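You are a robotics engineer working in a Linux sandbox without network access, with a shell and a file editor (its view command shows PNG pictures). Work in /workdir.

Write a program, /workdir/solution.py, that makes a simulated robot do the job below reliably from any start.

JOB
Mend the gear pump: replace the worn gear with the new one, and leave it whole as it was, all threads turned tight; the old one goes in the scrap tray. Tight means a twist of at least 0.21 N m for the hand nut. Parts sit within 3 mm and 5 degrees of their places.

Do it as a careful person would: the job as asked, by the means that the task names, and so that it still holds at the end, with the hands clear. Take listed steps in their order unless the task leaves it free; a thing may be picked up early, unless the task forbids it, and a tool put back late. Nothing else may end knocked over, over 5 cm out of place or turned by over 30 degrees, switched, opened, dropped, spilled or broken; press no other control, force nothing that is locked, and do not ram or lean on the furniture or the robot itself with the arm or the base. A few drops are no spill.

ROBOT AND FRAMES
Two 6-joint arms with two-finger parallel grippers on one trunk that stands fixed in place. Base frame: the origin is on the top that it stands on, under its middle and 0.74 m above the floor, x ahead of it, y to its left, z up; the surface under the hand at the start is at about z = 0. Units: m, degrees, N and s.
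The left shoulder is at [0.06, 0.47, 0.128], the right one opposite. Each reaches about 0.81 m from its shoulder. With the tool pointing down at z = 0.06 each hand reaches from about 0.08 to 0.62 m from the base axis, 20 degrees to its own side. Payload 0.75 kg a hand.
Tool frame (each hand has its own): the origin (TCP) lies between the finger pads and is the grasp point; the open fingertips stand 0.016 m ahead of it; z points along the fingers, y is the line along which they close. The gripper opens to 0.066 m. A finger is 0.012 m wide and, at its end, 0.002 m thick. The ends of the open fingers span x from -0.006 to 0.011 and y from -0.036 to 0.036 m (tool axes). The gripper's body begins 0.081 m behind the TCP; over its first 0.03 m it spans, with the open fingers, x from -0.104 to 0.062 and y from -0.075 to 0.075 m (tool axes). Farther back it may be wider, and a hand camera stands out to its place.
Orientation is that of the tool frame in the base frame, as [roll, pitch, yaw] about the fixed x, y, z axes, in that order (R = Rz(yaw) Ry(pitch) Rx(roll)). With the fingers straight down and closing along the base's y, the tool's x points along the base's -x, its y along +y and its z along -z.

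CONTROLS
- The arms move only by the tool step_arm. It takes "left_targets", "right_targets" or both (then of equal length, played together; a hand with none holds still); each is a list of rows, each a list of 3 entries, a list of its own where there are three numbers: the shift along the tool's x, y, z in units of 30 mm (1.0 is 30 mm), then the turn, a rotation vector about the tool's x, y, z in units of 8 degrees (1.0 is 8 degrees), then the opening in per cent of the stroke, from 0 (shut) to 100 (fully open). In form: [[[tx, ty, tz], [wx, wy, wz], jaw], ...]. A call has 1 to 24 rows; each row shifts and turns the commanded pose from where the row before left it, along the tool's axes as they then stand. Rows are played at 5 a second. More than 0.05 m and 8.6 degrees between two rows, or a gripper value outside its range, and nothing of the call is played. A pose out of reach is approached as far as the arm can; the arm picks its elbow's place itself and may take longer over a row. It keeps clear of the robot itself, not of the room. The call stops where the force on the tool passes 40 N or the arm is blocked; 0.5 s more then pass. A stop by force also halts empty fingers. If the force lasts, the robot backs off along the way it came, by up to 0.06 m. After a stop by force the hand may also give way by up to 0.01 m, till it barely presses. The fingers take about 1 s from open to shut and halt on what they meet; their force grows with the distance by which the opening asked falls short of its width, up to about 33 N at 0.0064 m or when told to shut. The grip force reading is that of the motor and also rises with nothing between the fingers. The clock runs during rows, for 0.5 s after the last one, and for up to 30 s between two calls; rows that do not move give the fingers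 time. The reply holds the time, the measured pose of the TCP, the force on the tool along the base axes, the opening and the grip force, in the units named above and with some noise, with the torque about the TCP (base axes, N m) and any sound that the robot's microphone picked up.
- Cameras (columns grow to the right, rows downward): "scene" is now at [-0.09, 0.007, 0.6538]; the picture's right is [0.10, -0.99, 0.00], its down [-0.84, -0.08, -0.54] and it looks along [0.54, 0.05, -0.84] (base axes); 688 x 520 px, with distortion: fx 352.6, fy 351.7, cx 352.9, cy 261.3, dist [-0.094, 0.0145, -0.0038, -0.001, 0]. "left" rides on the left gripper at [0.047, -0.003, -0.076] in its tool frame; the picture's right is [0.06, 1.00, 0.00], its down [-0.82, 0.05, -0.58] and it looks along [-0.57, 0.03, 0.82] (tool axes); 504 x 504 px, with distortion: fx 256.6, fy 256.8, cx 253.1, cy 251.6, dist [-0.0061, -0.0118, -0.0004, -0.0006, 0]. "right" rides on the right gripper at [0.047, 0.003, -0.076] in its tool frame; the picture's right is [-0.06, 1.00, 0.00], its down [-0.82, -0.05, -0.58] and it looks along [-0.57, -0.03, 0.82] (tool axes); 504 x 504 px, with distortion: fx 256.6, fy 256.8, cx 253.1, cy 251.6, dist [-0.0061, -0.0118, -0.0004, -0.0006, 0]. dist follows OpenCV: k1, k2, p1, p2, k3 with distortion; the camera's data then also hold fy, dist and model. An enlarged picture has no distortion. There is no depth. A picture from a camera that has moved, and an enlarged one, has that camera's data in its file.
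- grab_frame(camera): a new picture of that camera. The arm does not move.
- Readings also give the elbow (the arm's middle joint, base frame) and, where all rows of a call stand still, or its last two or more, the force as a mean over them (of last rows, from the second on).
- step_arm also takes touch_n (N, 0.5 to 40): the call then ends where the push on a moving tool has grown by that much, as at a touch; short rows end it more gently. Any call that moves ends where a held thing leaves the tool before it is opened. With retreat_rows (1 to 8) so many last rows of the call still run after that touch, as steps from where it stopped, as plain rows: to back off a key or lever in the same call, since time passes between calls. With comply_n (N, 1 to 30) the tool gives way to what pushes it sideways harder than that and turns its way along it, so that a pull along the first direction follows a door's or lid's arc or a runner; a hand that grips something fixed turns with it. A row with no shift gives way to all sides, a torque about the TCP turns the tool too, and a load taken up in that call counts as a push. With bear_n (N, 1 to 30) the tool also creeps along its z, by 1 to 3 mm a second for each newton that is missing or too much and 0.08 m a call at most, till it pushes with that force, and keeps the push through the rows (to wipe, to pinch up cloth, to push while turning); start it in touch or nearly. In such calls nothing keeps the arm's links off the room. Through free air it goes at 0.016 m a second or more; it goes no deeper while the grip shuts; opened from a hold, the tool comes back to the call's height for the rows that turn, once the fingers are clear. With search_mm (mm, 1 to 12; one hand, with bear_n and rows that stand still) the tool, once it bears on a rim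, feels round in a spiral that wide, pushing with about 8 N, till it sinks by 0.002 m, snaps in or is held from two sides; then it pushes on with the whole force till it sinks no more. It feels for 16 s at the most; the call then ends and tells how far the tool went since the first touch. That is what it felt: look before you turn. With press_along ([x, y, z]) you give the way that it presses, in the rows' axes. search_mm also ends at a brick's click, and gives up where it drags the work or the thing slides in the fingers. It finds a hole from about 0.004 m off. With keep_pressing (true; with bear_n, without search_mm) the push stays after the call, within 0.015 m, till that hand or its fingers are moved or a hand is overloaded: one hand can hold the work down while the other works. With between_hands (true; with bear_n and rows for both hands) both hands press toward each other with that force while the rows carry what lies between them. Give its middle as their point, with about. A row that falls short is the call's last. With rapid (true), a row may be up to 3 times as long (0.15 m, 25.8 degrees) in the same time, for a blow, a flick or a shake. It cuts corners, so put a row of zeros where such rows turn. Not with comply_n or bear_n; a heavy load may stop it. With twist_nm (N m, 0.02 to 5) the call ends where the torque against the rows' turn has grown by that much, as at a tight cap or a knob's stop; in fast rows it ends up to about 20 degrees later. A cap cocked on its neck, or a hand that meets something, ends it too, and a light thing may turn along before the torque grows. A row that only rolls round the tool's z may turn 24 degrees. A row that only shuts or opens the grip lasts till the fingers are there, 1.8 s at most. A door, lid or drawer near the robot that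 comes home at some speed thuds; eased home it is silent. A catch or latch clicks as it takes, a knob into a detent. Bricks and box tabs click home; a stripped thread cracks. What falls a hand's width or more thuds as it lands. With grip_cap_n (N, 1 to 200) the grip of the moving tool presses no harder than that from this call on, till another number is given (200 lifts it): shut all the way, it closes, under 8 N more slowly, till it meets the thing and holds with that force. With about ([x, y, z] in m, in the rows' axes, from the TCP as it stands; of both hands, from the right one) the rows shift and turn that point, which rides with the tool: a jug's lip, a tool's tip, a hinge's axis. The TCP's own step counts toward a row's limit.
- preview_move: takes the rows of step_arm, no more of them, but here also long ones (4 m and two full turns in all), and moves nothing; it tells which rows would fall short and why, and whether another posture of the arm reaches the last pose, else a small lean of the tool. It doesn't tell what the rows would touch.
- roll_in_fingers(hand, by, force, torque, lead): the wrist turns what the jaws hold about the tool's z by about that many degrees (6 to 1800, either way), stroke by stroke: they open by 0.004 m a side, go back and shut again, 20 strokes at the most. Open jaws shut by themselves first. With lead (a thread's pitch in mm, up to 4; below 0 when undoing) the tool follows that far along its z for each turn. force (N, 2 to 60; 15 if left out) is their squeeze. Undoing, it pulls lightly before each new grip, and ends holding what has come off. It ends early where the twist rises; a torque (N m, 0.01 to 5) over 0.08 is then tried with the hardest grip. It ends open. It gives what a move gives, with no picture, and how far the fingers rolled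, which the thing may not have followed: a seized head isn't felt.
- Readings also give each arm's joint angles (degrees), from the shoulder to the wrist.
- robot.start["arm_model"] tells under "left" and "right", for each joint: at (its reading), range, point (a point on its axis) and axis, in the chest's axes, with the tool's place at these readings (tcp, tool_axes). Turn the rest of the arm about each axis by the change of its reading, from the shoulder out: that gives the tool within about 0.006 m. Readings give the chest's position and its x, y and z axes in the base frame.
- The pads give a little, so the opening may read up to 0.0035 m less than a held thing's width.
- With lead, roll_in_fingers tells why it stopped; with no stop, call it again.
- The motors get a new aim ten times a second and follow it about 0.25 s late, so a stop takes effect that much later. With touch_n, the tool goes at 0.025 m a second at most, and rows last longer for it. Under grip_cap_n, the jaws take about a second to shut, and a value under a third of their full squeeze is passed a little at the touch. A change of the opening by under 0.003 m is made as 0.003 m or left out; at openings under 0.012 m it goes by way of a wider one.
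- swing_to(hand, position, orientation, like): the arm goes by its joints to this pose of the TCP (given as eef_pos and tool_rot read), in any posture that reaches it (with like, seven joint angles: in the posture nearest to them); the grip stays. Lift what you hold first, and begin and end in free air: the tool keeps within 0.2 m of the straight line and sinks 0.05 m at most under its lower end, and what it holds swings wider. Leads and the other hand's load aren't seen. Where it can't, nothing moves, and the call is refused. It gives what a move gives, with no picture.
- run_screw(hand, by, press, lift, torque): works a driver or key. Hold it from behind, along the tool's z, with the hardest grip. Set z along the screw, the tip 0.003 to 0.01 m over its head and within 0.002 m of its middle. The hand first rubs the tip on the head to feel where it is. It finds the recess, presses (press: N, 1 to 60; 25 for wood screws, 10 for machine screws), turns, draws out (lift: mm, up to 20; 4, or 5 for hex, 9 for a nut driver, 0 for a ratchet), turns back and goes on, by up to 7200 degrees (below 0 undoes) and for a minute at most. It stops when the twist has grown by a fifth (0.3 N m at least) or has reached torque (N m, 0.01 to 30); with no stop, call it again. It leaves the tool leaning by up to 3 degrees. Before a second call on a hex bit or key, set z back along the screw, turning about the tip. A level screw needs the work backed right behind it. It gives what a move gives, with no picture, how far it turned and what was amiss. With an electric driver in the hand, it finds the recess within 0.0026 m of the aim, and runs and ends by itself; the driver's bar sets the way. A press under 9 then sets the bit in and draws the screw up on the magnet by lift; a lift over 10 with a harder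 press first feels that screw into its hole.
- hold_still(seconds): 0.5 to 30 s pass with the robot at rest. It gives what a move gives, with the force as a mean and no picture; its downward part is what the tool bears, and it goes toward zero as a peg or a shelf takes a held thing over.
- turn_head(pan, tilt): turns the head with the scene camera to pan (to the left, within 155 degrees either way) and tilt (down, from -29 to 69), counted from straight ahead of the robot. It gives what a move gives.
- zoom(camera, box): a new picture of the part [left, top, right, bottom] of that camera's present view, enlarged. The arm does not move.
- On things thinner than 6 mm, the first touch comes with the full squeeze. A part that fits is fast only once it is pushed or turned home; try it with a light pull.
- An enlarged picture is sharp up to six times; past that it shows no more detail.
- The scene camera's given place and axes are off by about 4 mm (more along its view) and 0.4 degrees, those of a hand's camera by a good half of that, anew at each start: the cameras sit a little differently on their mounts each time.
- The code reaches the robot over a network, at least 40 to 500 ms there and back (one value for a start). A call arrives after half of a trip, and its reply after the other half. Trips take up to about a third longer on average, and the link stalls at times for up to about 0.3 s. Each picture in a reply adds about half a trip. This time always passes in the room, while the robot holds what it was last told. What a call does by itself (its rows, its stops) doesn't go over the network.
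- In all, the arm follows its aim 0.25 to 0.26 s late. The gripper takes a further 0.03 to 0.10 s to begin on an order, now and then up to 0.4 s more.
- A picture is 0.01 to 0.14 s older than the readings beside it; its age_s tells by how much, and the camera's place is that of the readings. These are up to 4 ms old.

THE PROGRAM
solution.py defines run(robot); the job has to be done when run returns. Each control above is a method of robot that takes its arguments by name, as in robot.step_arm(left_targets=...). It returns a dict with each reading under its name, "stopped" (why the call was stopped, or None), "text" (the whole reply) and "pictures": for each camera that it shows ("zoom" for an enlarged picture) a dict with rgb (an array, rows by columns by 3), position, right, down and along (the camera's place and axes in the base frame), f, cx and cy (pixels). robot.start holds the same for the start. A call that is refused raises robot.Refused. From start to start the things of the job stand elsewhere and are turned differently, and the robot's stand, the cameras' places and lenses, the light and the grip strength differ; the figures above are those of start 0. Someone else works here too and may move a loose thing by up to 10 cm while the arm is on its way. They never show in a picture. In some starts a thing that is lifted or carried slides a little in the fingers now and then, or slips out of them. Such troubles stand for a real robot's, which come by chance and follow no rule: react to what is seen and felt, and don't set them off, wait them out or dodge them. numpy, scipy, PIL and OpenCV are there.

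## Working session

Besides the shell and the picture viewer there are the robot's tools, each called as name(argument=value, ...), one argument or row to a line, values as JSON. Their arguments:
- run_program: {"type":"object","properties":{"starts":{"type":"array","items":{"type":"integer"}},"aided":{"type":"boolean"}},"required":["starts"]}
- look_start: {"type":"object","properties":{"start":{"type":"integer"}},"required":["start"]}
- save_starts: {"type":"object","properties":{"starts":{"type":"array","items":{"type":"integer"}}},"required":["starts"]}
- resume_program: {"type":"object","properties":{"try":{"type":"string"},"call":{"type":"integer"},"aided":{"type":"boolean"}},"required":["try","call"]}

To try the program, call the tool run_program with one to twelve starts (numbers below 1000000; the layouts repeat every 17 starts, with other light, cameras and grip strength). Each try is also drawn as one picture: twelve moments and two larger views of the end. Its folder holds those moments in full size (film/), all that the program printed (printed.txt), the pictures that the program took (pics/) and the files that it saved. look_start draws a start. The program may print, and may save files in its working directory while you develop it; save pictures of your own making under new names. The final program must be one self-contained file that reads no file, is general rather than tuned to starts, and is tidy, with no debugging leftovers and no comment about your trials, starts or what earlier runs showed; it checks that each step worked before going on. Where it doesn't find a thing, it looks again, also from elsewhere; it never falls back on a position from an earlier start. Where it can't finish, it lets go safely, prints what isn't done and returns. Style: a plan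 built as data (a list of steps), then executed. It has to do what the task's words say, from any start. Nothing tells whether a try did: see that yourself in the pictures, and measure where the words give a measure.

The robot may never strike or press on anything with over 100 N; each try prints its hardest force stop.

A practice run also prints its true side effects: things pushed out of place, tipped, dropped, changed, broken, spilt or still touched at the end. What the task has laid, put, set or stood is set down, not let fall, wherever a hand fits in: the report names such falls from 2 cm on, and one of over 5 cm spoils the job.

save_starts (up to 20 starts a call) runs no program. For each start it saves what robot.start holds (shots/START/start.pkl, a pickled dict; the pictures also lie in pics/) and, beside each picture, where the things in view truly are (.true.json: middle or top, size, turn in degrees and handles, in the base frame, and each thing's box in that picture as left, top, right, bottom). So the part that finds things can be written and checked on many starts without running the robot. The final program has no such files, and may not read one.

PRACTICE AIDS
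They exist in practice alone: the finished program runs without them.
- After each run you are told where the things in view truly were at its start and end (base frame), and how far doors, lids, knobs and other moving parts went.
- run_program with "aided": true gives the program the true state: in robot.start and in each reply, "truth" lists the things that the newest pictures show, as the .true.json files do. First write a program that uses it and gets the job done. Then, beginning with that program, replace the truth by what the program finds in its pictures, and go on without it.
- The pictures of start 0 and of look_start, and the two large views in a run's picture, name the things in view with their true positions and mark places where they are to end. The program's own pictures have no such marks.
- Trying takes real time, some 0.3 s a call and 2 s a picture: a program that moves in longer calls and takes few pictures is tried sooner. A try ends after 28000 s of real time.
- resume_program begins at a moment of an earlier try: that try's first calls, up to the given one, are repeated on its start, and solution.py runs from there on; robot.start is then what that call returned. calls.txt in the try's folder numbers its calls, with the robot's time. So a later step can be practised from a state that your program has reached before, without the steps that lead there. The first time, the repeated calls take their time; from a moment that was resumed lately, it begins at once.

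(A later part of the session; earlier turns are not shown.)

View /workdir/runs/040_start114/film.png

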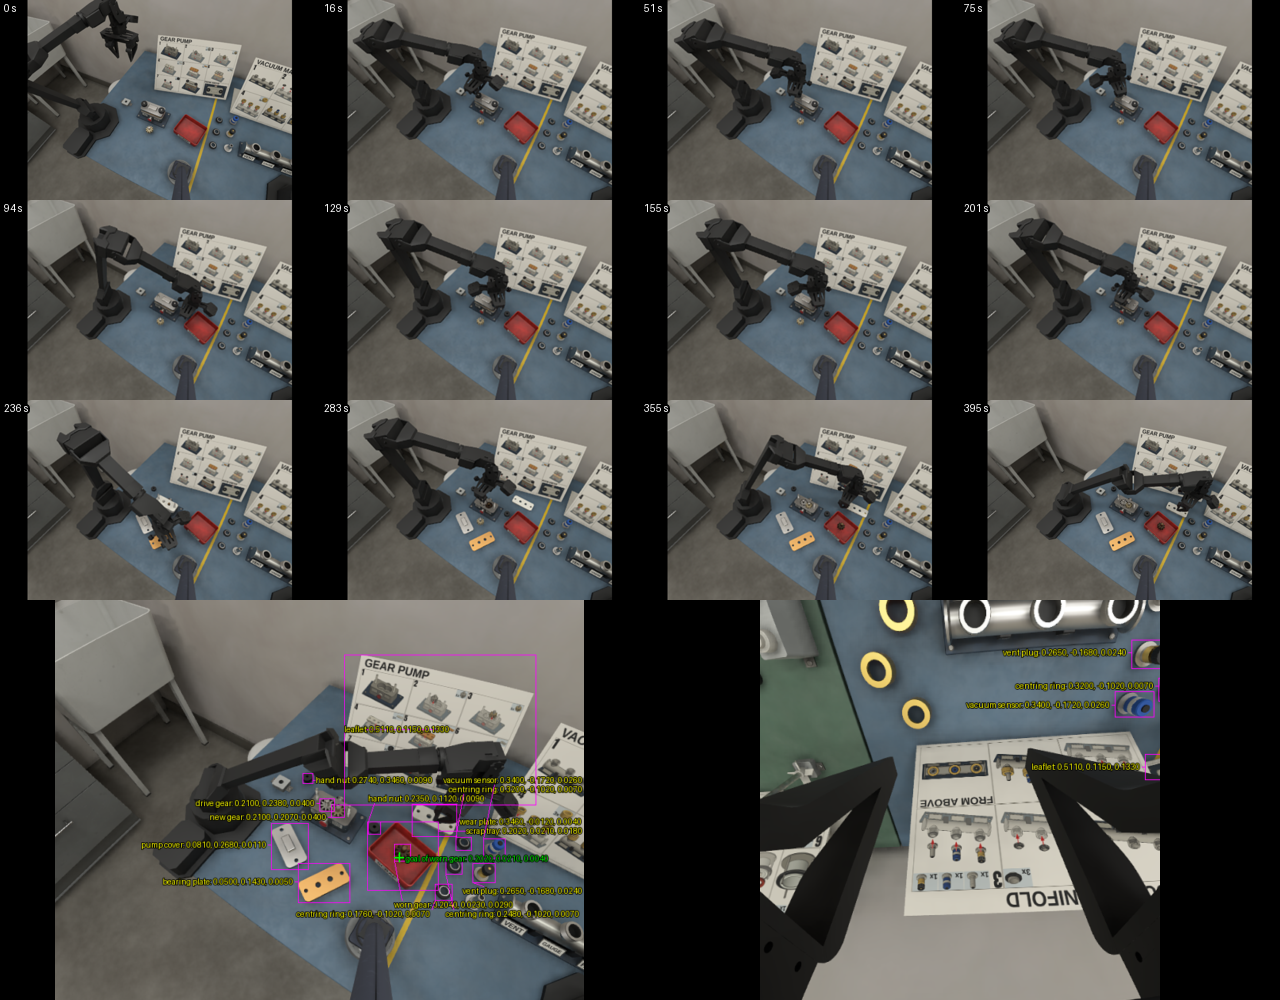

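View /workdir/runs/040_start118/film.png

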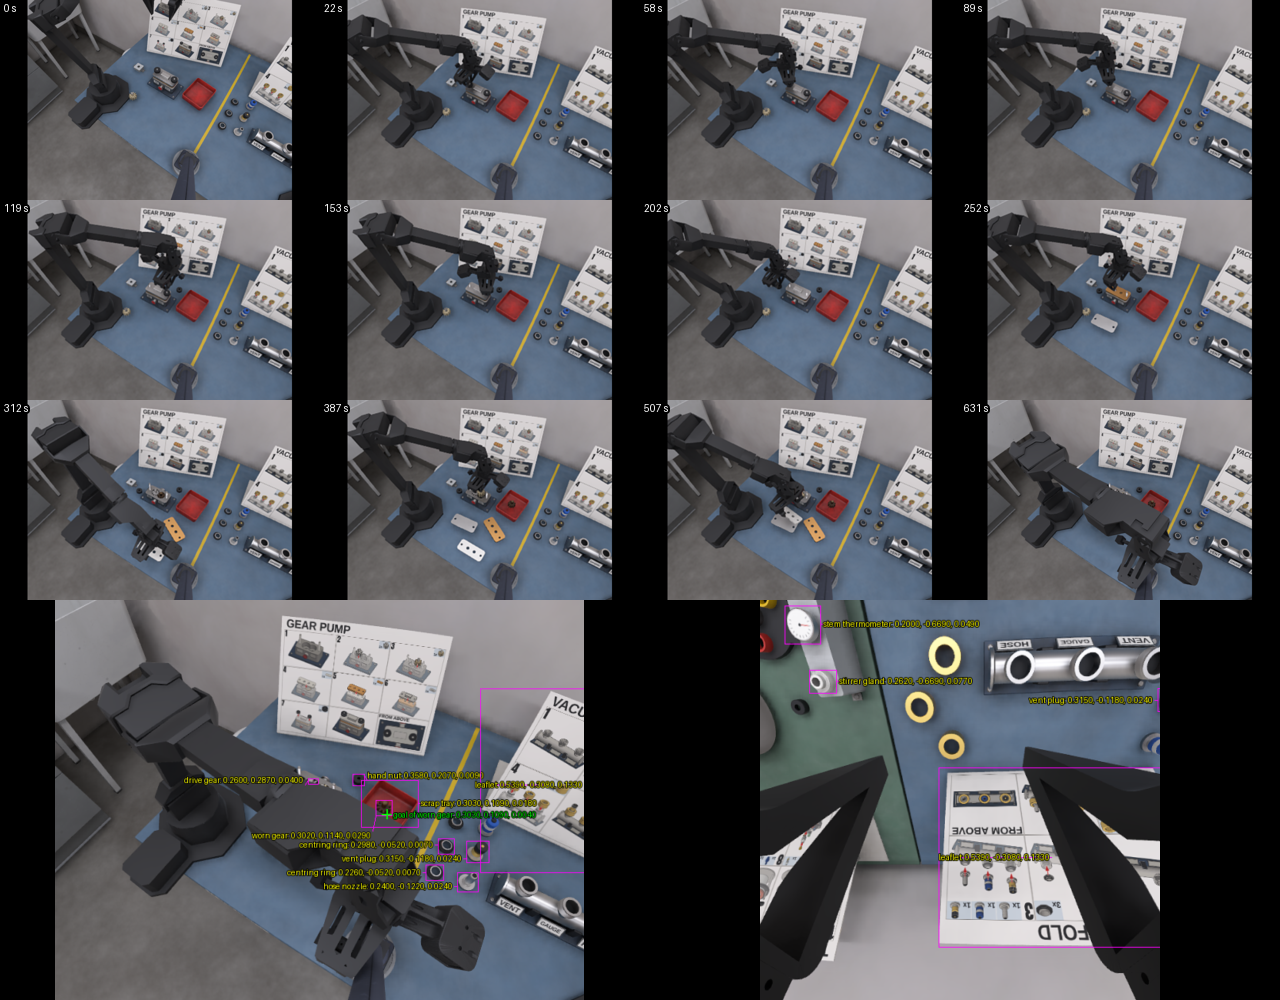

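```bash
cd /workdir && ls work | tr '\n' ' ' && cat work/py && sed -n 1,520p solution.py
```

```text
a.png b.png ba.py brief.sh dev.py dev_head.py dims.py e1.py e2.py e3.py e4.py e5.py e6.py e7.py e70.py e71.py e72.py e73.py e8.py e9.py e90.py e91.py e92.py fake.py fits.py he.pkl ident.py j1.py j10.py j11.py j12.py j2.py j3.py j4.py j5.py j6.py j7.py j8.py j9.py leaf.png lg.sh lib.py log.sh m0.png m1.png m2.png mont.py parts.png py regress.py show.py sol_032.py sol_034.py sol_039.py src_019 src_025 src_028 src_034 src_old state.py sub.py t1.py t10.py t11.py t12.py t2.py t20.py t21.py t22.py t23.py t24.py t25.py t26.py t27.py t28.py t29.py t3.py t30.py t31.py t32.py t33.py t34.py t4.py t40.py t41.py t42.py t43.py t44.py t45.py t5.py t50.py t51.py t52.py t53.py t54.py t55.py t56.py t57.py t58.py t59.py t6.py t60.py t61.py t62.py t63.py t64.py t65.py t66.py t67.py t7.py t70.py t8.py t9.py tight.sh x1.py x2.py x3.py x4.py x5.py #!/bin/bash
cd /workdir; PYTHONPATH=/workdir/work:$PYTHONPATH exec python3 "$@"
"""Mends the gear pump with the left arm: strips it, swaps the worn gear for the new one and closes it again.

Every part is found by fitting its shape to the edges in a picture. The steps are listed in PLAN, at the end.
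"""

from dataclasses import dataclass, field
from itertools import combinations, islice

import cv2
import numpy as np
from scipy import linalg, ndimage
from scipy.spatial.transform import Rotation

MM = 1e-3
DEG = np.pi / 180


# ----------------------------------------------------------------------------
# Poses: 4 x 4 matrices. A twist is a shift followed by a rotation vector.
# ----------------------------------------------------------------------------

def make_pose(position=(0, 0, 0), axes=np.eye(3)):
    pose = np.eye(4)
    pose[:3, :3], pose[:3, 3] = axes, position
    return pose


def shift(x=0.0, y=0.0, z=0.0):
    return make_pose((x, y, z))


def from_twist(twist):
    return make_pose(twist[:3], Rotation.from_rotvec(twist[3:]).as_matrix())


def to_twist(pose):
    return np.r_[pose[:3, 3], Rotation.from_matrix(pose[:3, :3]).as_rotvec()]


def turn(x=0.0, y=0.0, z=0.0):
    return from_twist([0, 0, 0, x, y, z])


def inv(pose):
    return make_pose(-pose[:3, :3].T @ pose[:3, 3], pose[:3, :3].T)


def apply(pose, points):
    return np.asarray(points) @ pose[:3, :3].T + pose[:3, 3]


def level(position, yaw=0.0):
    """The pose of a thing that stands upright."""
    return shift(*position) @ turn(z=yaw)


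def downward(position, yaw=0.0):
    """A tool pose with the fingers down and the camera's side toward yaw."""
    return level(position, yaw) @ turn(x=np.pi)


def yaw_of(pose):
    return np.arctan2(pose[1, 0], pose[0, 0])


def tilt_of(pose):
    return np.arccos(np.clip(pose[2, 2], -1, 1))


def wrap(angle, period=2 * np.pi):
    return (angle + period / 2) % period - period / 2


def norm(vector):
    return np.linalg.norm(vector, axis=-1)


def spread(xy, z, tilt, yaw):
    """The covariance of a twist, from standard deviations in millimetres and degrees."""
    return np.diag([xy * MM, xy * MM, z * MM, tilt * DEG, tilt * DEG, yaw * DEG]) ** 2


# ----------------------------------------------------------------------------
# Solids: they give the edges to look for and tell what they hide.
# ----------------------------------------------------------------------------

def resample(corners, spacing, closed=True):
    """Evenly spaced points along a polyline, with their tangents."""
    corners = np.asarray(corners, float)
    if closed:
        corners = np.vstack([corners, corners[:1]])
    run = np.r_[0, np.cumsum(norm(np.diff(corners, axis=0)))]
    count = max(int(run[-1] / spacing), 20 if closed else 3)
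    at = (np.arange(count) + 0.5) * run[-1] / count

    def along(s):
        return np.column_stack([np.interp(s, run, column) for column in corners.T])

    tangents = along(at + 0.2 * MM) - along(at - 0.2 * MM)
    return along(at), tangents / norm(tangents)[:, None]


def lifted(flat, z):
    return np.column_stack([flat, np.full(len(flat), z)])


class Prism:
    """An upright solid on a rounded rectangle; sizes are given in mm.

    shows names its useful edges: (t)op, (h)oles, (b)ottom and the (s)ides of a cylinder.
    """

    def __init__(self, length, width, corner, z, at=(0, 0), holes=(), shows='th', spacing=2.0):
        self.core = (np.array([length, width]) / 2 - corner) * MM
        self.corner = corner * MM
        self.bottom, self.top = z[0] * MM, z[1] * MM
        self.at = np.array(at) * MM
        self.holes = [(np.array([x * MM, 0]), bore * MM / 2) for x, bore in holes]
        self.shows = shows
        self.rim = resample(self.outline() + self.at, spacing * MM)
        angles = np.linspace(0, 2 * np.pi, 48, endpoint=False)
        ring = np.column_stack([np.cos(angles), -np.sin(angles)])
        self.hole_rims = [resample(at + radius * ring, 1.2 * MM) for at, radius in self.holes]

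    def outline(self):
        arcs = []
        for quarter, signs in enumerate([(1, 1), (-1, 1), (-1, -1), (1, -1)]):
            angles = (quarter + np.linspace(0, 1, 13)) * np.pi / 2
            arcs.append(self.core * signs + self.corner * np.column_stack([np.cos(angles), np.sin(angles)]))
        return np.vstack(arcs)

    def gap(self, flat):
        """How far points lie outside the outline."""
        over = np.abs(flat - self.at) - self.core
        return norm(np.maximum(over, 0)) + np.minimum(over.max(-1), 0) - self.corner

    def edges(self, eye):
        """Points and tangents of the edges that face the eye."""
        near, far = (self.top, self.bottom) if eye[2] > self.bottom else (self.bottom, self.top)
        flat, tangents = self.rim
        found = []
        for p, t in [self.rim] * ('t' in self.shows) + self.hole_rims * ('h' in self.shows):
            found.append((lifted(p, near), lifted(t, 0)))
        if 'b' in self.shows:
            facing = ((eye[:2] - flat) * tangents[:, ::-1] * [1, -1]).sum(1) / norm(eye - lifted(flat, far))
            wide = facing * abs(near - far) > 1.5 * MM
            found.append((lifted(flat[wide], far), lifted(tangents[wide], 0)))
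        for x, y in self.sides(eye):
            found.append(resample([(x, y, self.bottom), (x, y, self.top)], 2.5 * MM, closed=False))
        return found

    def sides(self, eye):
        """Where its upright edges stand."""
        away = eye[:2] - self.at
        if 's' not in self.shows or norm(away) < 2 * self.corner:
            return []
        angles = np.arctan2(away[1], away[0]) + np.array([1, -1]) * np.arccos(self.corner / norm(away))
        return self.at + self.corner * np.column_stack([np.cos(angles), np.sin(angles)])

    def hides(self, points, eye, margin):
        """Which points have this solid between them and the eye."""
        rise = eye[2] - points[:, 2]
        rise = np.where(np.abs(rise) < 1e-6, 1e-6, rise)
        ends = np.sort((np.array([[self.bottom], [self.top]]) - points[:, 2]) / rise, axis=0)
        beyond = (norm(points[:, :2] - self.at) + norm(self.core) + self.corner) / norm(points[:, :2] - eye[:2])
        first, last = np.maximum(ends[0], 0), np.minimum(ends[1], np.minimum(beyond, 1))
        crossing = np.flatnonzero(last - first > 1e-4)
        parts = np.linspace(first[crossing], last[crossing], 9)[..., None]
        flat = points[crossing, :2] * (1 - parts) + eye[:2] * parts
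        gap = self.gap(flat)
        for at, radius in self.holes:
            gap = np.maximum(gap, radius - norm(flat - at))
        hidden = np.zeros(len(points), bool)
        hidden[crossing] = (gap < margin).any(0)
        return hidden


class Cog(Prism):
    """A toothed wheel; flank lists the radius and half width along a tooth."""

    def __init__(self, teeth, flank, z):
        self.teeth, self.flank = teeth, np.array(flank) * MM
        super().__init__(2 * flank[-1][0], 2 * flank[-1][0], flank[-1][0], z, shows='tb', spacing=1.0)
        self.tips = self.outline().reshape(teeth, -1, 2)[:, len(flank) - 1:len(flank) + 1].reshape(-1, 2)

    def sides(self, eye):
        return self.tips if norm(eye[:2]) > 0.6 * norm(eye) else []

    def hides(self, points, eye, margin):
        return super().hides(points, eye, margin - 1.5 * MM * (margin < 0))

    def outline(self):
        tooth = lifted(np.vstack([self.flank * [1, -1], self.flank[::-1]]), 0)
        return np.vstack([apply(turn(z=2 * np.pi * n / self.teeth), tooth)[:, :2] for n in range(self.teeth)])


class Walls(Prism):
    """A prism that is hollow but for its thin sides."""

    def gap(self, flat):
        return np.abs(super().gap(flat) + 2 * MM) - 2 * MM


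def cylinder(diameter, z, at=(0, 0), **more):
    return Prism(diameter, diameter, diameter / 2, z, at, **more)


def visible_edges(shape, pose, others=()):
    """The points and tangents of a shape's edges that nothing hides.

    pose and the poses of the others, (shape, pose) pairs, are in the camera's frame.
    """
    eye = inv(pose)[:3, 3]
    found = [(p, t, np.full(len(p), n)) for n, solid in enumerate(shape) for p, t in solid.edges(eye)]
    points, tangents, owner = (np.concatenate(column) for column in zip(*found))
    hidden = np.zeros(len(points), bool)
    for n, solid in enumerate(shape):
        own = owner == n
        hidden[own] |= solid.hides(points[own], eye, -0.15 * MM)
        hidden[~own] |= solid.hides(points[~own], eye, 0.4 * MM)
    for other, other_pose in others:
        into = inv(other_pose) @ pose
        for solid in other:
            hidden |= solid.hides(apply(into, points), apply(into, eye), 1.2 * MM)
    return points[~hidden], tangents[~hidden]


def carried(things, motion):
    return [(shape, motion @ pose) for shape, pose in things]


def corners_of(shape, pose):
    return apply(pose, np.vstack([lifted(s.rim[0], z) for s in shape for z in (s.bottom, s.top)]))


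def clearance(points, things):
    """The least distance of each set of points from these (shape, pose) pairs."""
    least = np.full(points.shape[:-2], np.inf)
    for shape, pose in things:
        local = apply(inv(pose), points)
        for solid in shape:
            beyond = np.maximum(local[..., 2] - solid.top, solid.bottom - local[..., 2])
            least = np.minimum(least, np.maximum(solid.gap(local[..., :2]), beyond).min(-1))
    return least


# ----------------------------------------------------------------------------
# The shapes of the things, each upright on its own origin with x along its length
# ----------------------------------------------------------------------------

STROKE = 66 * MM
TIP = 15.6 * MM  # the fingertips, ahead of the TCP

STUDS = (46, -46)
POCKETS = (15.4, -15.4)
STUD_TOP = 94.3 * MM
PUMP = ([Prism(159.6, 89.8, 1, (0, 7.4)),
         Prism(115.8, 57.5, 10.2, (7.4, 47.9), holes=[(x, 40) for x in POCKETS], shows='t', spacing=1.5),
         Prism(25, 92, 1, (16, 40), shows='')]
        + [cylinder(6, (10.3, 11.35), (x, y)) for x in (70, -70) for y in (35, -35)]
        + [cylinder(8, (48, 91), (x, 0), shows='') for x in STUDS]
        + [cylinder(6, (93.5, 94.3), (x, 0)) for x in STUDS])
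PLATE_HOLES = [(x, 9.55) for x in STUDS] + [(x, 13.3) for x in POCKETS]
WEAR_PLATE = [Prism(113.85, 47.85, 10, (0, 8), holes=PLATE_HOLES, spacing=1.5)]
BEARING_PLATE = [Prism(113.9, 50.95, 10, (0, 10), holes=PLATE_HOLES, spacing=1.5)]
COVER = [Prism(113.4, 53.5, 9.9, (0, 9), holes=[(x, 10) for x in STUDS], spacing=1.5),
         Prism(42, 22, 3, (9, 21), shows='')]
NUT = [cylinder(diameter, z, holes=[(0, 8.4)], shows='thbs', spacing=1.2)
       for diameter, z in [(28.6, (5, 17.2)), (18, (0, 5))]]
GEAR = [Cog(10, [(10.75, 1.85), (13.6, 2.16), (15.8, 1.81), (17.7, 0.67)], (13.6, 32.4)),
        cylinder(12, (32.4, 48.3), shows='tbs', spacing=1.2), cylinder(9, (48.3, 50)),
        cylinder(12, (1.7, 13.6), shows='tbs', spacing=1.2), cylinder(9, (0, 1.7))]
TRAY = [Walls(129, 109.6, 9.5, (0, 35), spacing=3)]
ROBOT_POST = [cylinder(110, (0, 700))]
ARM_FOOT = [cylinder(220, (0, 15)), cylinder(150, (15, 150))]


class Fingers:
    """The outline of the fingers as the hand's camera sees it, in the tool's frame."""

    INNER_ROOT, TIP_BACK, TIP_FRONT = (-17.44, 4.56, -30), (-1.06, 0, 15.37), (8.94, 0, 15.33)
    TIP_OUTER, OUTER_ROOT = (8.94, 1.69, 15.33), (13.93, 12.94, -10)
    SHADOW = [(-28.3, 7.6, -60), TIP_BACK, TIP_FRONT, TIP_OUTER, (15.9, 17.4, -20),
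              (15.9, 90, -20), (-28.3, 90, -60)]

    def __init__(self, opening):
        self.half = opening / 2 - 0.07 * MM

    def place(self, corners, side):
        return (np.array(corners) * MM + [0, self.half, 0]) * [1, side, 1]

    def edges(self, eye):
        lines = [(self.INNER_ROOT, self.TIP_BACK), (self.TIP_BACK, self.TIP_FRONT),
                 (self.TIP_OUTER, self.OUTER_ROOT)]
        return [resample(self.place(line, side), MM, closed=False) for line in lines for side in (1, -1)]

    def hides(self, points, eye, margin):
        return np.zeros(len(points), bool)


HAND_BODY = np.array([(x, y, z) for x in np.linspace(-0.104, 0.062, 9) for y in np.linspace(-0.075, 0.075, 7)
                      for z in (-0.081, -0.111)]
                     + [(0.05 * np.cos(n), 0.05 * np.sin(n), z) for n in range(6) for z in (-0.17, -0.23)])


def finger_points(opening):
    """Points on the outside of the fingers, in the tool's frame."""
    return np.array([(x, side * y, TIP - rise) for rise in np.arange(0, 91, 10) * MM for side in (1, -1)
                     for x in (-1 * MM - 0.36 * rise, 4 * MM, 9 * MM + 0.2 * rise)
                     for y in (opening / 2, opening / 2 + 2 * MM + 0.45 * rise)])


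# ----------------------------------------------------------------------------
# Pictures, and fitting shapes to their edges
# ----------------------------------------------------------------------------

class View:
    """A picture with its lens. pose is the camera's place in the base frame."""

    def __init__(self, picture, mat=np.zeros(3)):
        self.mat = mat
        self.rgb = cv2.GaussianBlur(np.asarray(picture['rgb'], np.float32), (0, 0), 0.7)
        self.focal = np.array([picture['f'], picture.get('fy', picture['f'])])
        self.centre = np.array([picture['cx'], picture['cy']])
        self.dist = np.asarray(picture.get('dist', np.zeros(5)), float)
        self.size = np.array(self.rgb.shape[1::-1])
        axes = np.column_stack([picture['right'], picture['down'], picture['along']])
        self.pose = make_pose(picture['position'], Rotation.from_matrix(axes).as_matrix())
        self.blocked = np.zeros(self.rgb.shape[:2], np.uint8)

    def project(self, points):
        """Pixels of points given in the camera's frame."""
        depth = np.maximum(points[..., 2], 1e-3)
        x, y = np.clip(points[..., 0] / depth, -1.4, 1.4), np.clip(points[..., 1] / depth, -1.4, 1.4)
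        k1, k2, p1, p2, k3 = self.dist
        r2 = x * x + y * y
        gain = 1 + r2 * (k1 + r2 * (k2 + r2 * k3))
        bent = np.stack([x * gain + 2 * p1 * x * y + p2 * (r2 + 2 * x * x),
                         y * gain + 2 * p2 * x * y + p1 * (r2 + 2 * y * y)], -1)
        return bent * self.focal + self.centre

    def pixels_of(self, points):
        """Pixels of points given in the base frame."""
        return self.project(apply(inv(self.pose), points))

    def shows(self, pixels, border=4):
        inside = ((pixels >= border) & (pixels <= self.size - 1 - border)).all(-1)
        index = np.clip(np.rint(pixels), 0, self.size - 1).astype(int)
        return inside & (self.blocked[index[..., 1], index[..., 0]] == 0)

    def colours(self, pixels):
        return cv2.remap(self.rgb, pixels.astype(np.float32), None, cv2.INTER_LINEAR,
                         borderMode=cv2.BORDER_REPLICATE)

    def tints(self, pixels):
        """Warmth, greenness and brightness beyond the mat's for a table of pixels; NaN where unseen."""
        red, green, blue = np.moveaxis(np.log(self.colours(pixels) + 4), -1, 0)
        tints = np.stack([red - blue, green - (red + blue) / 2, (red + green + blue) / 3], -1)
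        return np.where(self.shows(pixels)[..., None], tints - self.mat, np.nan)

    def slid(self, point, pixels):
        """The level shift that moves a point of the camera's frame by so many pixels."""
        ray, up = point + np.r_[pixels / self.focal * point[2], 0], self.pose[2, :3]
        return shift(*ray * (point @ up) / (ray @ up) - point)

    def steps_across(self, pixels, normals, reach):
        """Offsets and strengths of the colour steps along each normal."""
        offsets = np.arange(-reach - 1, reach + 1.01, 0.5)
        strips = self.colours(pixels[:, None] + offsets[:, None] * normals[:, None])
        slope = ndimage.gaussian_filter1d(norm(strips[:, 2:] - strips[:, :-2]), 0.8, axis=1)
        left, middle, right = slope[:, :-2], slope[:, 1:-1], slope[:, 2:]
        beside = ndimage.maximum_filter1d(middle, 13, axis=1)
        peak = (middle > left) & (middle >= right) & (middle > 3.5) & (middle > 0.25 * beside)
        refined = 0.25 * (left - right) / np.minimum(left - 2 * middle + right, -1e-6)
        return offsets[2:-2] + np.where(peak, refined, 0), np.where(peak, middle, 0)


@dataclass
class Fit:
    pose: np.ndarray         # of the shape, in the camera's frame
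    support: float           # share of its visible edges that were found
    count: int               # number of edge points found
    information: np.ndarray  # inverse covariance of a twist in the shape's frame

    @property
    def evidence(self):
        """By how many the edge points that were found outnumber those that were not."""
        return self.count * (2 - 1 / max(self.support, 0.01))


def edges_in(view, shape, pose, others):
    """The edge points of a shape that a picture shows apart from each other, their pixels and their normals."""
    points, tangents = visible_edges(shape, pose, others)
    pixels = view.project(apply(pose, points))
    ahead = view.project(apply(pose, points + tangents * 0.1 * MM)) - pixels
    normals = ahead[:, ::-1] * [-1, 1] / np.maximum(norm(ahead), 1e-9)[:, None]
    cell = view.focal[0] / norm(pose[:3, 3]) * 0.8 * MM
    kept = np.unique(np.rint(pixels / cell), axis=0, return_index=True)[1]
    return points[kept], pixels[kept], normals[kept]


def fit_edges(view, shape, guess, doubt, others=(), reaches=(8, 5, 3, 2, 1.5), start=None, glare=0.001):
    """Moves a shape from its guessed pose in the camera's frame onto the picture's edges.

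    doubt is the guess's covariance; glare is by how many pixels all edges may seem to swell.
    reaches are in pixels, or in steps of 0.3 mm where the picture is finer than the shapes are true.
    """
    pose, swell = guess if start is None else start, 0.0
    prior = linalg.block_diag(np.linalg.inv(doubt), glare ** -2)
    nudges = [from_twist(row) for row in np.eye(6) * 1e-5]
    per_mm = view.focal[0] / norm(pose[:3, 3]) * MM
    for reach in np.multiply(reaches, max(1, 0.3 * per_mm)):
        edges = edges_in(view, shape, pose, carried(others, pose @ inv(guess)))
        points, pixels, normals = (column[view.shows(edges[1])] for column in edges)
        if len(points) < 12:
            return Fit(guess, 0.0, 0, np.zeros((6, 6)))
        offsets, strength = view.steps_across(pixels, normals, int(reach) + 3)
        merit = strength / (strength + 12)

        def travel(to):
            return ((view.project(apply(to, points)) - pixels) * normals).sum(1)

        slopes = np.column_stack([travel(pose @ nudge) * 1e5 for nudge in nudges] + [np.ones(len(points))])
        each = np.arange(len(points))
        for width in (reach * 0.8, reach * 0.6, reach * 0.45):
            misses = offsets - travel(pose)[:, None] - swell
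            liking = merit * np.exp(-0.5 * (misses / width) ** 2)
            best = liking.argmax(1)
            miss, weight = misses[each, best], liking[each, best] / width ** 2
            information = slopes.T @ (slopes * weight[:, None])
            pull = slopes.T @ (weight * miss) - prior @ np.r_[to_twist(inv(guess) @ pose), swell]
            step = np.linalg.solve(information + prior, pull)
            pose, swell = pose @ from_twist(step[:6]), swell + step[6]
    found = (np.abs(miss) < max(0.9, 0.45 * per_mm)) & (weight > 0)
    return Fit(pose, found.mean(), int(found.sum()), information[:6, :6])


def best_alignment(view, shape, guesses, reach, others=()):
    """The guess that meets the most edges when slid at its height by up to reach pixels, and where to."""
    soft = cv2.GaussianBlur(view.rgb, (0, 0), 1.0)
    across, down = cv2.Sobel(soft, -1, 1, 0) / 8, cv2.Sobel(soft, -1, 0, 1) / 8
    maps = []
    for angle in np.arange(8) * np.pi / 8:
        c, s = np.float32(np.cos(angle)), np.float32(np.sin(angle))
        step = np.maximum(norm(across * c + down * s) - 1.5 * norm(down * c - across * s), 0)
        step = np.where(view.blocked, 0, step / (step + 8))
        maps.append(np.pad(cv2.GaussianBlur(cv2.dilate(step, np.ones((3, 3))), (0, 0), 1.0), reach))
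    ranked = []
    for guess in guesses:
        points, pixels, normals = edges_in(view, shape, guess, others)
        inside = ((pixels >= 0) & (pixels <= view.size - 1)).all(1)
        ways = np.rint(np.arctan2(normals[:, 1], normals[:, 0]) * 8 / np.pi).astype(int) % 8
        score = np.zeros((2 * reach + 1, 2 * reach + 1), np.float32)
        for (u, v), way in zip(np.rint(pixels[inside]).astype(int), ways[inside]):
            score += maps[way][v:v + 2 * reach + 1, u:u + 2 * reach + 1]
        slide = np.array(cv2.minMaxLoc(score)[3]) - reach
        middle = apply(guess, points).mean(0) if len(points) else guess[:3, 3]
        ranked.append((score.max() / (inside.sum() + 10), guess, view.slid(middle, slide) @ guess))
    return max(ranked, key=lambda entry: entry[0])[1:]


def find_shape(view, shape, guesses, slack, doubt, others=(), **options):
    """Fits a shape that is within slack, sideways, of one of these poses of the base frame."""
    guesses = [inv(view.pose) @ guess for guess in guesses]
    reach = int(np.clip(slack * view.focal[0] / guesses[0][2, 3], 4, 110))
    guess, start = best_alignment(view, shape, guesses, reach, others)
    if reach > 20:
        up = start[:3, :3].T @ view.pose[2, :3]
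        turns = [start @ turn(*up * k * DEG) for k in (0, -2, 2)]
        start = best_alignment(view, shape, turns, 12, carried(others, start @ inv(guess)))[1]
    return fit_edges(view, shape, guess, doubt, others, start=start, **options)


# ----------------------------------------------------------------------------
# Colours, each told by how it differs from the mat in the same camera
# ----------------------------------------------------------------------------

@dataclass
class Colour:
    warmth: float
    green: float
    darkest: float
    brightest: float
    play: float

    def likeness(self, tints):
        warmth, green, brightness = np.moveaxis(tints, -1, 0)
        shade = brightness - np.clip(brightness, self.darkest, self.brightest)
        off = ((warmth - self.warmth) ** 2 + 3 * (green - self.green) ** 2) / self.play ** 2 + (shade / 0.15) ** 2
        return np.nan_to_num(np.exp(-0.5 * off))


MAT = Colour(0, 0, -0.5, 0.5, 0.1)
BLACK = Colour(0.28, -0.02, -2.0, -0.35, 0.11)
STEEL = Colour(0.33, -0.01, -0.1, 1.2, 0.11)
WHITE = Colour(0.31, 0, 0.15, 1.2, 0.11)
BRONZE = Colour(0.93, 0.09, -0.2, 0.7, 0.2)
BRASS = Colour(0.56, 0.04, -0.3, 0.8, 0.11)
BROWN = Colour(0.65, -0.02, -1.4, -0.4, 0.14)
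PAPER = Colour(0.33, 0, 0.45, 2, 0.15)
RED = Colour(1.12, -0.41, -0.6, 0.3, 0.3)

CELL = 3 * MM
AREA = np.stack(np.meshgrid(np.arange(-0.09, 0.6, CELL), np.arange(-0.12, 0.63, CELL), indexing='ij'), -1)


def tints_over(view, height):
    """The colours of the left arm's area, as if all that is seen lay at this height."""
    return view.tints(view.pixels_of(np.dstack([AREA, np.full(AREA.shape[:2], height)])))


def filled(size, corners):
    """A table that is true between these corners, given by column and row."""
    hull = cv2.convexHull(np.ascontiguousarray(np.rint(corners * 16), np.int32))
    return cv2.fillConvexPoly(np.zeros(size, np.uint8), hull, 1, shift=4) > 0


def covered(points):
    """The cells of the area that lie between these points."""
    return filled(AREA.shape[:2], ((points[:, :2] - AREA[0, 0]) / CELL)[:, ::-1])
```

```bash
cd /workdir && sed -n 520,990p solution.py
```

```text
    return filled(AREA.shape[:2], ((points[:, :2] - AREA[0, 0]) / CELL)[:, ::-1])


def depth_in(cells):
    """How far each cell of the area lies inside these."""
    return ndimage.distance_transform_edt(np.pad(cells, 1))[1:-1, 1:-1] * CELL


def value_at(table, points):
    """Looks points up in a table over the area."""
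    cells = (points[..., :2] - AREA[0, 0]) / CELL
    return ndimage.map_coordinates(table, np.moveaxis(cells, -1, 0), order=0, mode='nearest')


def mat_tint(view):
    """The colour of the mat, which is the largest and bluest thing in view."""
    tints = tints_over(view, 0).reshape(-1, 3)
    tints = tints[np.isfinite(tints[:, 0])]
    return np.median(tints[np.abs(tints[:, 0] - np.percentile(tints[:, 0], 20)) < 0.1], axis=0)


def patches(view, colour, size, height):
    """The places and strengths of patches with this colour and size, the clearest first."""
    likeness = colour.likeness(tints_over(view, height))
    middle, around = (ndimage.gaussian_filter(likeness, size / CELL * part) for part in (0.3, 0.7))
    score = middle - around
    peaks = (score == ndimage.maximum_filter(score, int(size / CELL))) & (score > 0.06)
    order = np.argsort(-score[peaks])
    return list(zip(AREA[peaks][order], score[peaks][order]))


def best_outlines(view, shape, colour, guesses, slack):
    """Guesses that each lean another way, slid by up to slack so that their outline covers the colour; the best first.

    The shape's first solid has that colour; the others may be of steel.
    """
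    reach = 12
    step = max(2, slack * view.focal[0] / norm((guesses[0] - view.pose)[:3, 3]) / reach)
    tints = view.tints(np.dstack(np.meshgrid(*(np.arange(0, size, step) for size in view.size))))
    own = colour.likeness(tints)
    gains = [np.pad((np.minimum(likeness, 0.4) - 0.2) * np.isfinite(tints[..., 0]), reach).astype(np.float32)
             for likeness in (own, np.maximum(own, STEEL.likeness(tints)))]
    ranked = []
    for guess in guesses:
        body, *more = (filled(own.shape, view.pixels_of(corners_of([solid], guess)) / step) for solid in shape)
        masks = body, np.any([body] + more, 0) & ~body
        score = sum(cv2.matchTemplate(gain, mask.astype(np.float32), cv2.TM_CCORR) for gain, mask in zip(gains, masks))
        slide = (np.array(cv2.minMaxLoc(score)[3]) - reach) * step
        seen = inv(view.pose) @ guess
        ranked.append((score.max(), view.pose @ view.slid(seen[:3, 3], slide) @ seen))
    best = []
    for _, pose in sorted(ranked, key=lambda entry: -entry[0]):
        if all(tilt_of(inv(pose) @ other) > 12 * DEG for other in best):
            best.append(pose)
            yield pose


# ----------------------------------------------------------------------------
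# The arm: its readings are corrected by what its camera sees, and its commands
# lead each joint by that joint's friction.
# ----------------------------------------------------------------------------

JOINTS = [0, 1, 3, 4, 5, 6]
JOINT_STIFFNESS = 200  # N m per radian
WRIST_END = 165 * DEG


class Trouble(Exception):
    """A step did not come out as it should."""


class Arm:
    def __init__(self, robot):
        self.robot = robot
        model = robot.start['arm_model']['left']
        chest = make_pose(robot.start['chest position'], np.transpose(robot.start['chest axes']))
        self.pivots = apply(chest, model['point'])[JOINTS]
        axes = np.array(model['axis'])[JOINTS] @ chest[:3, :3].T
        self.axes = axes / norm(axes)[:, None]
        self.model_angles = np.array(model['at'])[JOINTS] * DEG
        self.ranges = np.array(model['range'])[JOINTS] * DEG
        tool_axes = Rotation.from_matrix(np.transpose(model['tool_axes'])).as_matrix()
        self.model_pose = chest @ make_pose(model['tcp'], tool_axes)
        self.sightings = []
        self.usual_leads = np.array([[-0.25, -1.6, -0.65, -0.25, -0.35, -0.3],
                                     [0.25, 0.05, 0.05, 0.3, 0.3, 0.3]]) * DEG
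        self.leads = self.usual_leads.copy()
        self.load = 0.0
        self.rows = []
        self.note(robot.start)
        self.jaw = min(self.opening, STROKE)
        self.anchor()

    def note(self, reply):
        self.reply = reply
        axes = Rotation.from_euler('xyz', reply['left_tool_rot'], degrees=True).as_matrix()
        self.reading = make_pose(reply['left_eef_pos'], axes)
        self.angles = np.array(reply['left_joint angles'])[JOINTS] * DEG
        self.opening = reply['left_opening']
        self.holding = self.opening > 3 * MM and reply['left_grasp_force'] > 8
        self.pull = -reply['left_contact_force'][2]
        self.torque = reply['left_moment'][2]

    def chain(self, angles):
        """The tool's pose at these joint angles, and the twist that each joint gives it."""
        moved, lines = np.eye(4), []
        for pivot, axis, angle in zip(self.pivots, self.axes, angles - self.model_angles):
            lines.append((apply(moved, pivot), moved[:3, :3] @ axis))
            moved = moved @ shift(*pivot) @ turn(*axis * angle) @ shift(*-pivot)
        pose = moved @ self.model_pose
        pivots, axes = map(np.array, zip(*lines))
        pivots, axes = apply(inv(pose), pivots), axes @ pose[:3, :3]
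        return pose, np.hstack([np.cross(pivots, axes), axes]).T

    def angles_for(self, reading):
        """The joint angles, near the present ones, at which the tool would read like this."""
        angles = self.angles
        goal = self.chain(angles)[0] @ inv(self.reading) @ reading
        for _ in range(25):
            pose, jacobian = self.chain(angles)
            step = np.linalg.lstsq(jacobian, to_twist(inv(pose) @ goal), rcond=1e-4)[0]
            angles = angles + step / max(1, np.abs(step).max() / 0.35)
            if np.abs(step).max() < 1e-5:
                break
        return wrap(angles)

    def error_at(self, angles):
        """The twist from the read to the true tool pose in this posture, with its covariance."""
        jacobian = self.chain(angles)[1]
        information, pull = np.eye(6) / (3 * DEG) ** 2, np.zeros(6)
        apart = [norm((angles - posture) * [2, 1, 1, 1, 1, 0.03]) + 0.05 * abs(load - self.load)
                 for posture, load, _, _ in self.sightings]
        for rank, index in enumerate(np.argsort(apart)[:8]):
            offsets, certainty = self.sightings[index][2:]
            drift = (0.03 * DEG + 0.01 * apart[index]) ** 2 * (1 + rank)
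            weight = np.linalg.solve(np.eye(6) + certainty * drift, certainty)
            information, pull = information + weight, pull + weight @ offsets
        covariance = np.linalg.inv(information)
        return jacobian @ covariance @ pull, jacobian @ covariance @ jacobian.T

    def learn(self, reading, true_pose, information):
        """Keeps a sighting of the tool's true pose as offsets of the joints."""
        angles = self.angles_for(reading)
        jacobian = self.chain(angles)[1]
        offsets = np.linalg.solve(jacobian, to_twist(inv(reading) @ true_pose))
        self.sightings.append((angles, self.load, offsets, jacobian.T @ information @ jacobian))

    @property
    def pose(self):
        """Where the tool truly is."""
        return self.reading @ from_twist(self.error_at(self.angles)[0])

    def reading_for(self, pose):
        reading = pose
        for _ in range(2):
            reading = pose @ inv(from_twist(self.error_at(self.angles_for(reading))[0]))
        return reading

    def bearing(self, place):
        """The direction from the shoulder to a place."""
        return np.arctan2(*(place - self.pivots[0, :2])[::-1])

    def reaches(self, pose):
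        angles = self.angles_for(pose)
        margin = np.minimum(angles - self.ranges[:, 0], self.ranges[:, 1] - angles).min()
        easy_wrist = abs(angles[3]) < 70 * DEG and angles[4] > 25 * DEG
        return (margin > 6 * DEG and easy_wrist and norm(pose[:2, 3] - self.pivots[0, :2]) > 0.12
                and norm(self.chain(angles)[0][:3, 3] - pose[:3, 3]) < 5 * MM)

    def led(self, reading, angles, urge=0):
        """The command for this reading, as each joint is urged on (1), back (-1) or not at all."""
        pose, jacobian = self.chain(angles)
        rest = self.leads.mean(0)
        lead = rest + np.abs(urge) * (np.where(urge > 0, self.leads[1], self.leads[0]) - rest)
        lead[:3] += pose[2, :3] @ jacobian[:3, :3] * self.load / JOINT_STIFFNESS
        return reading @ from_twist(jacobian @ lead)

    def anchor(self):
        """Gives the arm a command that is exactly known, which a stop leaves it without."""
        self.command, rest = self.reading, self.led(self.reading, self.angles)
        self.note(self.robot.swing_to(
            hand='left', position=rest[:3, 3].tolist(), like=self.reply['left_joint angles'],
            orientation=Rotation.from_matrix(rest[:3, :3]).as_euler('xyz', degrees=True).tolist()))
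        self.command = rest

    def queue(self, pose, pace=25 * MM, roll=0.0, turn_pace=8 * DEG):
        """Adds rows that go straight to this command, rolling by about that angle."""
        start = self.command
        way, change = pose[:3, 3] - start[:3, 3], inv(start) @ pose
        roll += wrap(np.arctan2(change[1, 0] - change[0, 1], change[0, 0] + change[1, 1]) - roll)
        lean = to_twist(change @ turn(z=-roll))[3:]
        count = np.ceil(max(norm(way) / pace, np.hypot(norm(lean), roll) / turn_pace, 1))
        for part in np.arange(1, count + 1) / count:
            pose = shift(*way * part) @ start @ turn(*lean * part) @ turn(z=roll * part)
            step = to_twist(inv(self.command) @ pose).round(9)
            self.rows.append([(step[:3] / 0.03).tolist(), (step[3:] / (8 * DEG)).tolist(),
                              float(np.clip(100 * self.jaw / STROKE, 0, 100))])
            self.command = pose

    def queue_rest(self, pose=None):
        """Adds a row after which the arm pushes no way where it is, or once it is in this pose."""
        self.queue(self.led(self.reading, self.angles) if pose is None else self.led(*self.aim(pose)[:2]))

    def queue_jaw(self, width):
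        self.jaw = width
        self.queue(self.command)
        self.queue(self.command)

    def queue_roll(self, angle, pace=None):
        self.queue(self.command @ turn(z=angle), roll=angle, turn_pace=pace or 23.8 * DEG)

    def play(self, **options):
        """Plays the queued rows. Tells whether all were played; only an asked-for stop may end them."""
        rows, self.rows = self.rows, []
        for first in range(0, len(rows), 24):
            self.note(self.robot.step_arm(left_targets=rows[first:first + 24], **options))
            stop = 'a pose is out of reach' if 'out of reach' in self.reply['text'] else self.reply['stopped']
            if stop:
                self.anchor()
                if 'asked' not in stop:
                    raise Trouble(stop)
                return False
        return True

    def aim(self, pose):
        """The reading and joint angles for a true pose, and the roll that leads there."""
        goal = self.reading_for(pose)
        angles = self.angles_for(goal)
        if (angles < self.ranges[:, 0]).any() or (angles > self.ranges[:, 1]).any():
            raise Trouble('a pose is out of reach')
        return goal, angles, (angles - self.angles) @ [1, 0, 0, 0, 0, -1]

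    def left_over(self, goal):
        twist = to_twist(inv(self.reading) @ goal)
        if norm(twist[:3]) > 20 * MM or norm(twist[3:]) > 6 * DEG:
            raise Trouble('the arm fell short of a pose')
        return twist

    def push(self, pose, pace=25 * MM, **options):
        """One straight move to a true pose; it may end in touch with something."""
        goal, angles, roll = self.aim(pose)
        urge = np.clip((angles - self.angles) / (0.15 * DEG), -1, 1)
        if norm(goal[:3, 3] - self.reading[:3, 3]) > pace:
            self.queue(self.led(self.reading, self.angles, urge))
        self.queue(self.led(goal, angles, urge), pace, roll)
        return self.play(**options)

    def move(self, pose, pace=25 * MM, **options):
        """One straight move through free air. What is left over refines the leads."""
        goal, angles, _ = self.aim(pose)
        urge = np.clip((angles - self.angles) / (0.15 * DEG), -1, 1)
        if not self.push(pose, pace, **options):
            raise Trouble('the hand met something')
        left_over = np.linalg.solve(self.chain(self.angles)[1], self.left_over(goal))
        self.leads += 0.4 * np.clip(left_over, -0.3 * DEG, 0.3 * DEG) * np.array([1 - urge, 1 + urge]) / 2
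        self.leads = np.clip(self.leads, self.usual_leads - 0.8 * DEG, self.usual_leads + 0.8 * DEG)

    def travel(self, pose, height):
        """Up to this height, across and down to within a few mm of a true pose."""
        goal, angles, roll = self.aim(pose)
        rise, drop = (max(height - end[2, 3], 0) for end in (self.pose, pose))
        self.queue(shift(z=rise) @ self.led(self.reading, self.angles))
        self.queue(self.command)
        spin = self.angles[5] - angles[5]
        if abs(spin) > 40 * DEG:
            self.queue_roll(spin)
            roll -= spin
        end = self.led(goal, angles)
        self.queue(shift(z=drop) @ end, 30 * MM, roll)
        self.queue(self.command)
        self.queue(end)
        self.play()
        self.left_over(goal)

    def miss(self, pose, ahead):
        """How far a point ahead of the TCP is from where this pose has it: sideways, up, tilted, turned."""
        off = to_twist(inv(pose @ shift(z=ahead)) @ self.pose @ shift(z=ahead))
        return np.array([norm(off[:2]), abs(off[2]), norm(off[3:5]), abs(off[5])])

    def settle(self, pose, within, tries=5, ahead=TIP):
        """Corrects until the tool is within so many mm and degrees of the pose."""
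        for _ in range(tries):
            if (self.miss(pose, ahead) < np.multiply(within, [MM, MM, DEG, DEG])).all():
                return
            self.move(pose, 12 * MM)


# ----------------------------------------------------------------------------
# The hand's camera
# ----------------------------------------------------------------------------

def adjoint(pose):
    """Carries twists from a frame with this pose into the frame that the pose is given in."""
    axes = pose[:3, :3]
    return np.block([[axes, np.cross(pose[:3, 3], axes.T).T], [np.zeros((3, 3)), axes]])


def box_around(view, points, margin, least):
    """A box with the picture's proportions that holds these points of the base frame."""
    pixels = np.clip(view.pixels_of(points), 0, view.size)
    low, high = pixels.min(0) - margin, pixels.max(0) + margin
    size = view.size * np.clip(((high - low) / view.size).max(), least, 0.98)
    corner = np.clip((low + high - size) / 2, 0, view.size - size)
    return [int(value) for value in np.r_[corner, corner + size]]


class HandCamera:
    DESIGN_PLACE = np.array([47.0, -2.9, -75.8]) * MM

    def __init__(self, robot, arm):
        self.robot, self.arm = robot, arm
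        self.lens = View(robot.start['pictures']['left'])
        self.mount = make_pose(self.DESIGN_PLACE, (inv(arm.reading) @ self.lens.pose)[:3, :3])
        self.stated_mount = self.mount
        self.mat = np.zeros(3)
        self.stated_error = (self.lens.pose - arm.reading @ self.mount)[:3, 3]

    def look(self, at=None):
        """A picture, enlarged on these points of the base frame if any are given."""
        if at is None:
            view = View(self.robot.grab_frame(camera='left')['pictures']['left'], self.mat)
        else:
            self.lens.pose = self.arm.pose @ self.mount
            box = box_around(self.lens, at, 14, 0.25)
            view = View(self.robot.zoom(camera='left', box=box)['pictures']['zoom'], self.mat)
        self.arm.reading = shift(*-self.stated_error) @ view.pose @ inv(self.stated_mount)
        view.pose = self.arm.pose @ self.mount
        fingers = Fingers(self.arm.opening)
        for side in (1, -1):
            outline = resample(fingers.place(fingers.SHADOW, side), MM)[0]
            cv2.fillPoly(view.blocked, [np.rint(view.project(apply(inv(self.mount), outline))).astype(np.int32)], 1)
        view.blocked = cv2.dilate(view.blocked, np.ones((9, 9)))
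        return view

    def calibrate(self):
        """Finds the camera's true place on the hand from the outline of the open fingers."""
        fingers = [Fingers(self.arm.opening)]
        ends = np.vstack([points for points, _ in fingers[0].edges(None)])
        view = self.look(apply(self.arm.pose, np.vstack([ends * 1.2, ends + [0.01, 0, 0]])))
        view.blocked[:] = 0
        guess = inv(self.stated_mount)
        start = best_alignment(view, fingers, [shift(z=z * MM) @ guess for z in range(-10, 11, 2)], 45)[1]
        fit = fit_edges(view, fingers, guess, spread(3, 3, 0.15, 0.15), reaches=(5, 3, 2, 1.5, 1), start=start)
        if fit.support > 0.85:
            self.mount = inv(fit.pose)
        return fit.support > 0.85

    def doubt(self, pose):
        """The covariance of where a thing that truly has this pose will appear."""
        into_thing = adjoint(inv(pose) @ self.arm.pose)
        doubt = 4 * self.arm.error_at(self.arm.angles)[1] + spread(0.5, 0.5, 0.15, 0.15)
        return into_thing @ doubt @ into_thing.T

    def adopt(self, view, pump_pose, fit):
        """Corrects the arm's readings by where the pump appears in this picture."""
        view.pose = pump_pose @ inv(fit.pose)
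        tool = view.pose @ inv(self.mount)
        into_pump = adjoint(inv(pump_pose) @ tool)
        self.arm.learn(self.arm.reading, tool, into_pump.T @ fit.information @ into_pump / 4)


# ----------------------------------------------------------------------------
# The loose things
# ----------------------------------------------------------------------------

PITCH = 1.25 * MM
THREAD = 8 * MM  # how far a nut rises until it is off its thread
TRAY_FLOOR = 4 * MM
PLATE_END = 42 * MM  # how far from a plate's middle its sides are still straight under the fingers
FALLEN = 25 * DEG  # a nut or gear that leans more has fallen over
YAWS = np.arange(0, 360, 15) * DEG


@dataclass(eq=False)
class Thing:
    shape: list
    colour: Colour
    size: float              # of its patch of colour
    period: float            # the turn after which it looks the same; 0 if it is round
    hold: tuple              # how far behind its middle the TCP goes, and how high the fingertips
    width: float = 0.0       # between the fingers
    weight: float = 0.0
    entry: float = 0.0       # how far over its home it first meets the pump
    rests: tuple = (0,)      # the tilts, in degrees, at which it can be let go
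    home: np.ndarray = None  # in the pump's frame
    pose: np.ndarray = None  # as last known, in the base frame
    fallen: bool = False     # when it was last found; it is then taken across its body
    shunned: list = field(default_factory=list)  # the tool's poses from which it could not be seen or reached

    @property
    def height(self):
        return max(solid.top for solid in self.shape)

    @property
    def middle(self):
        """The height of the middle of its body."""
        return (self.shape[0].bottom + self.shape[0].top) / 2

    @property
    def centre(self):
        return apply(self.pose, [0, 0, self.middle])

    @property
    def is_plate(self):
        return self.period == np.pi and self.home is not None

    @property
    def topples(self):
        return len(self.rests) > 1

    @property
    def proof(self):
        """The share of its edges that a picture must show."""
        return 0.8 if self.is_plate else 0.68

    @property
    def jaw(self):
        """The opening with which to reach round it."""
        if self.fallen:
            return 2 * self.shape[0].corner + 13 * MM
        return STROKE if self.is_plate else self.width + (14 if self.period else 7) * MM

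    def jaw_at(self, tool):
        """The same for this pose of the tool, which matters once it has fallen."""
        if not self.fallen:
            return self.jaw
        corners = corners_of(self.shape, inv(tool) @ self.pose)
        return min(2 * np.abs(corners[corners[:, 2] < TIP + 2 * MM, 1]).max(initial=0) + 13 * MM, STROKE)

    def resting(self, place, azimuth=0.0, tilt=0.0, spin=0.0):
        """Its pose on a floor at this place, with its top leaning toward azimuth."""
        pose = turn(z=azimuth) @ turn(y=tilt) @ turn(z=spin) @ shift(z=-self.middle)
        return shift(*place) @ shift(z=-corners_of(self.shape, pose)[:, 2].min()) @ pose

    def restings(self, place):
        """The ways in which it may have come to lie at this place, but for which end is which."""
        tilts = np.arange(0, 91 if self.topples else 31 if self.is_plate else 1, 15) * DEG
        return [self.resting(place, azimuth, tilt) for tilt in tilts for azimuth in np.arange(0, 360, 10) * DEG]

    def askew(self, seat):
        """The ways in which it may have jammed on falling back toward this seat."""
        middle = seat @ shift(z=self.middle + self.entry / 2)
        return [middle @ turn(*np.multiply((np.cos(way), np.sin(way)), ring * 12 * DEG)) @ shift(z=-self.middle)
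                for ring in range(1, 5 if self.topples else 3) for way in np.arange(0, 360, 60 / ring) * DEG]

    def turned(self, pose):
        """This pose at all turns that look different."""
        return [pose @ turn(z=yaw - self.period / 2) for yaw in np.arange(0, self.period or DEG, 4.5 * DEG)]

    def facing(self, pose, yaw):
        """Of the poses that look just like this one, that which is turned nearest to yaw."""
        off = wrap(yaw - yaw_of(pose))
        return pose @ turn(z=np.round(off / self.period) * self.period if self.period else off)

    def grasp(self, pose, yaw):
        """The tool's pose on this thing as it stands so, with the camera's side toward about yaw."""
        if self.is_plate:
            yaw = yaw_of(self.facing(pose, yaw))
        return downward(apply(pose, [0, 0, self.hold[1]]), yaw) @ shift(x=-self.hold[0], z=-TIP)

    def grasps_from_above(self, pose):
        return [self.grasp(pose, yaw) for yaw in YAWS]

    def grasps(self):
        """The tool's poses on it. If it has fallen, some lean the same way, so as to turn it up."""
        if not self.fallen:
            return self.grasps_from_above(self.pose)
        tilt, floor = tilt_of(self.pose), corners_of(self.shape, self.pose)[:, 2].min()
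        leans = [(yaw, lean * min(tilt / 90, DEG)) for yaw, most in [(0, 50), (np.pi, 40)]
                 for lean in range(10, most + 1, 10)]
        point = self.centre if tilt > 60 * DEG else apply(self.pose, [0, 0, self.hold[1] + 7 * MM])
```

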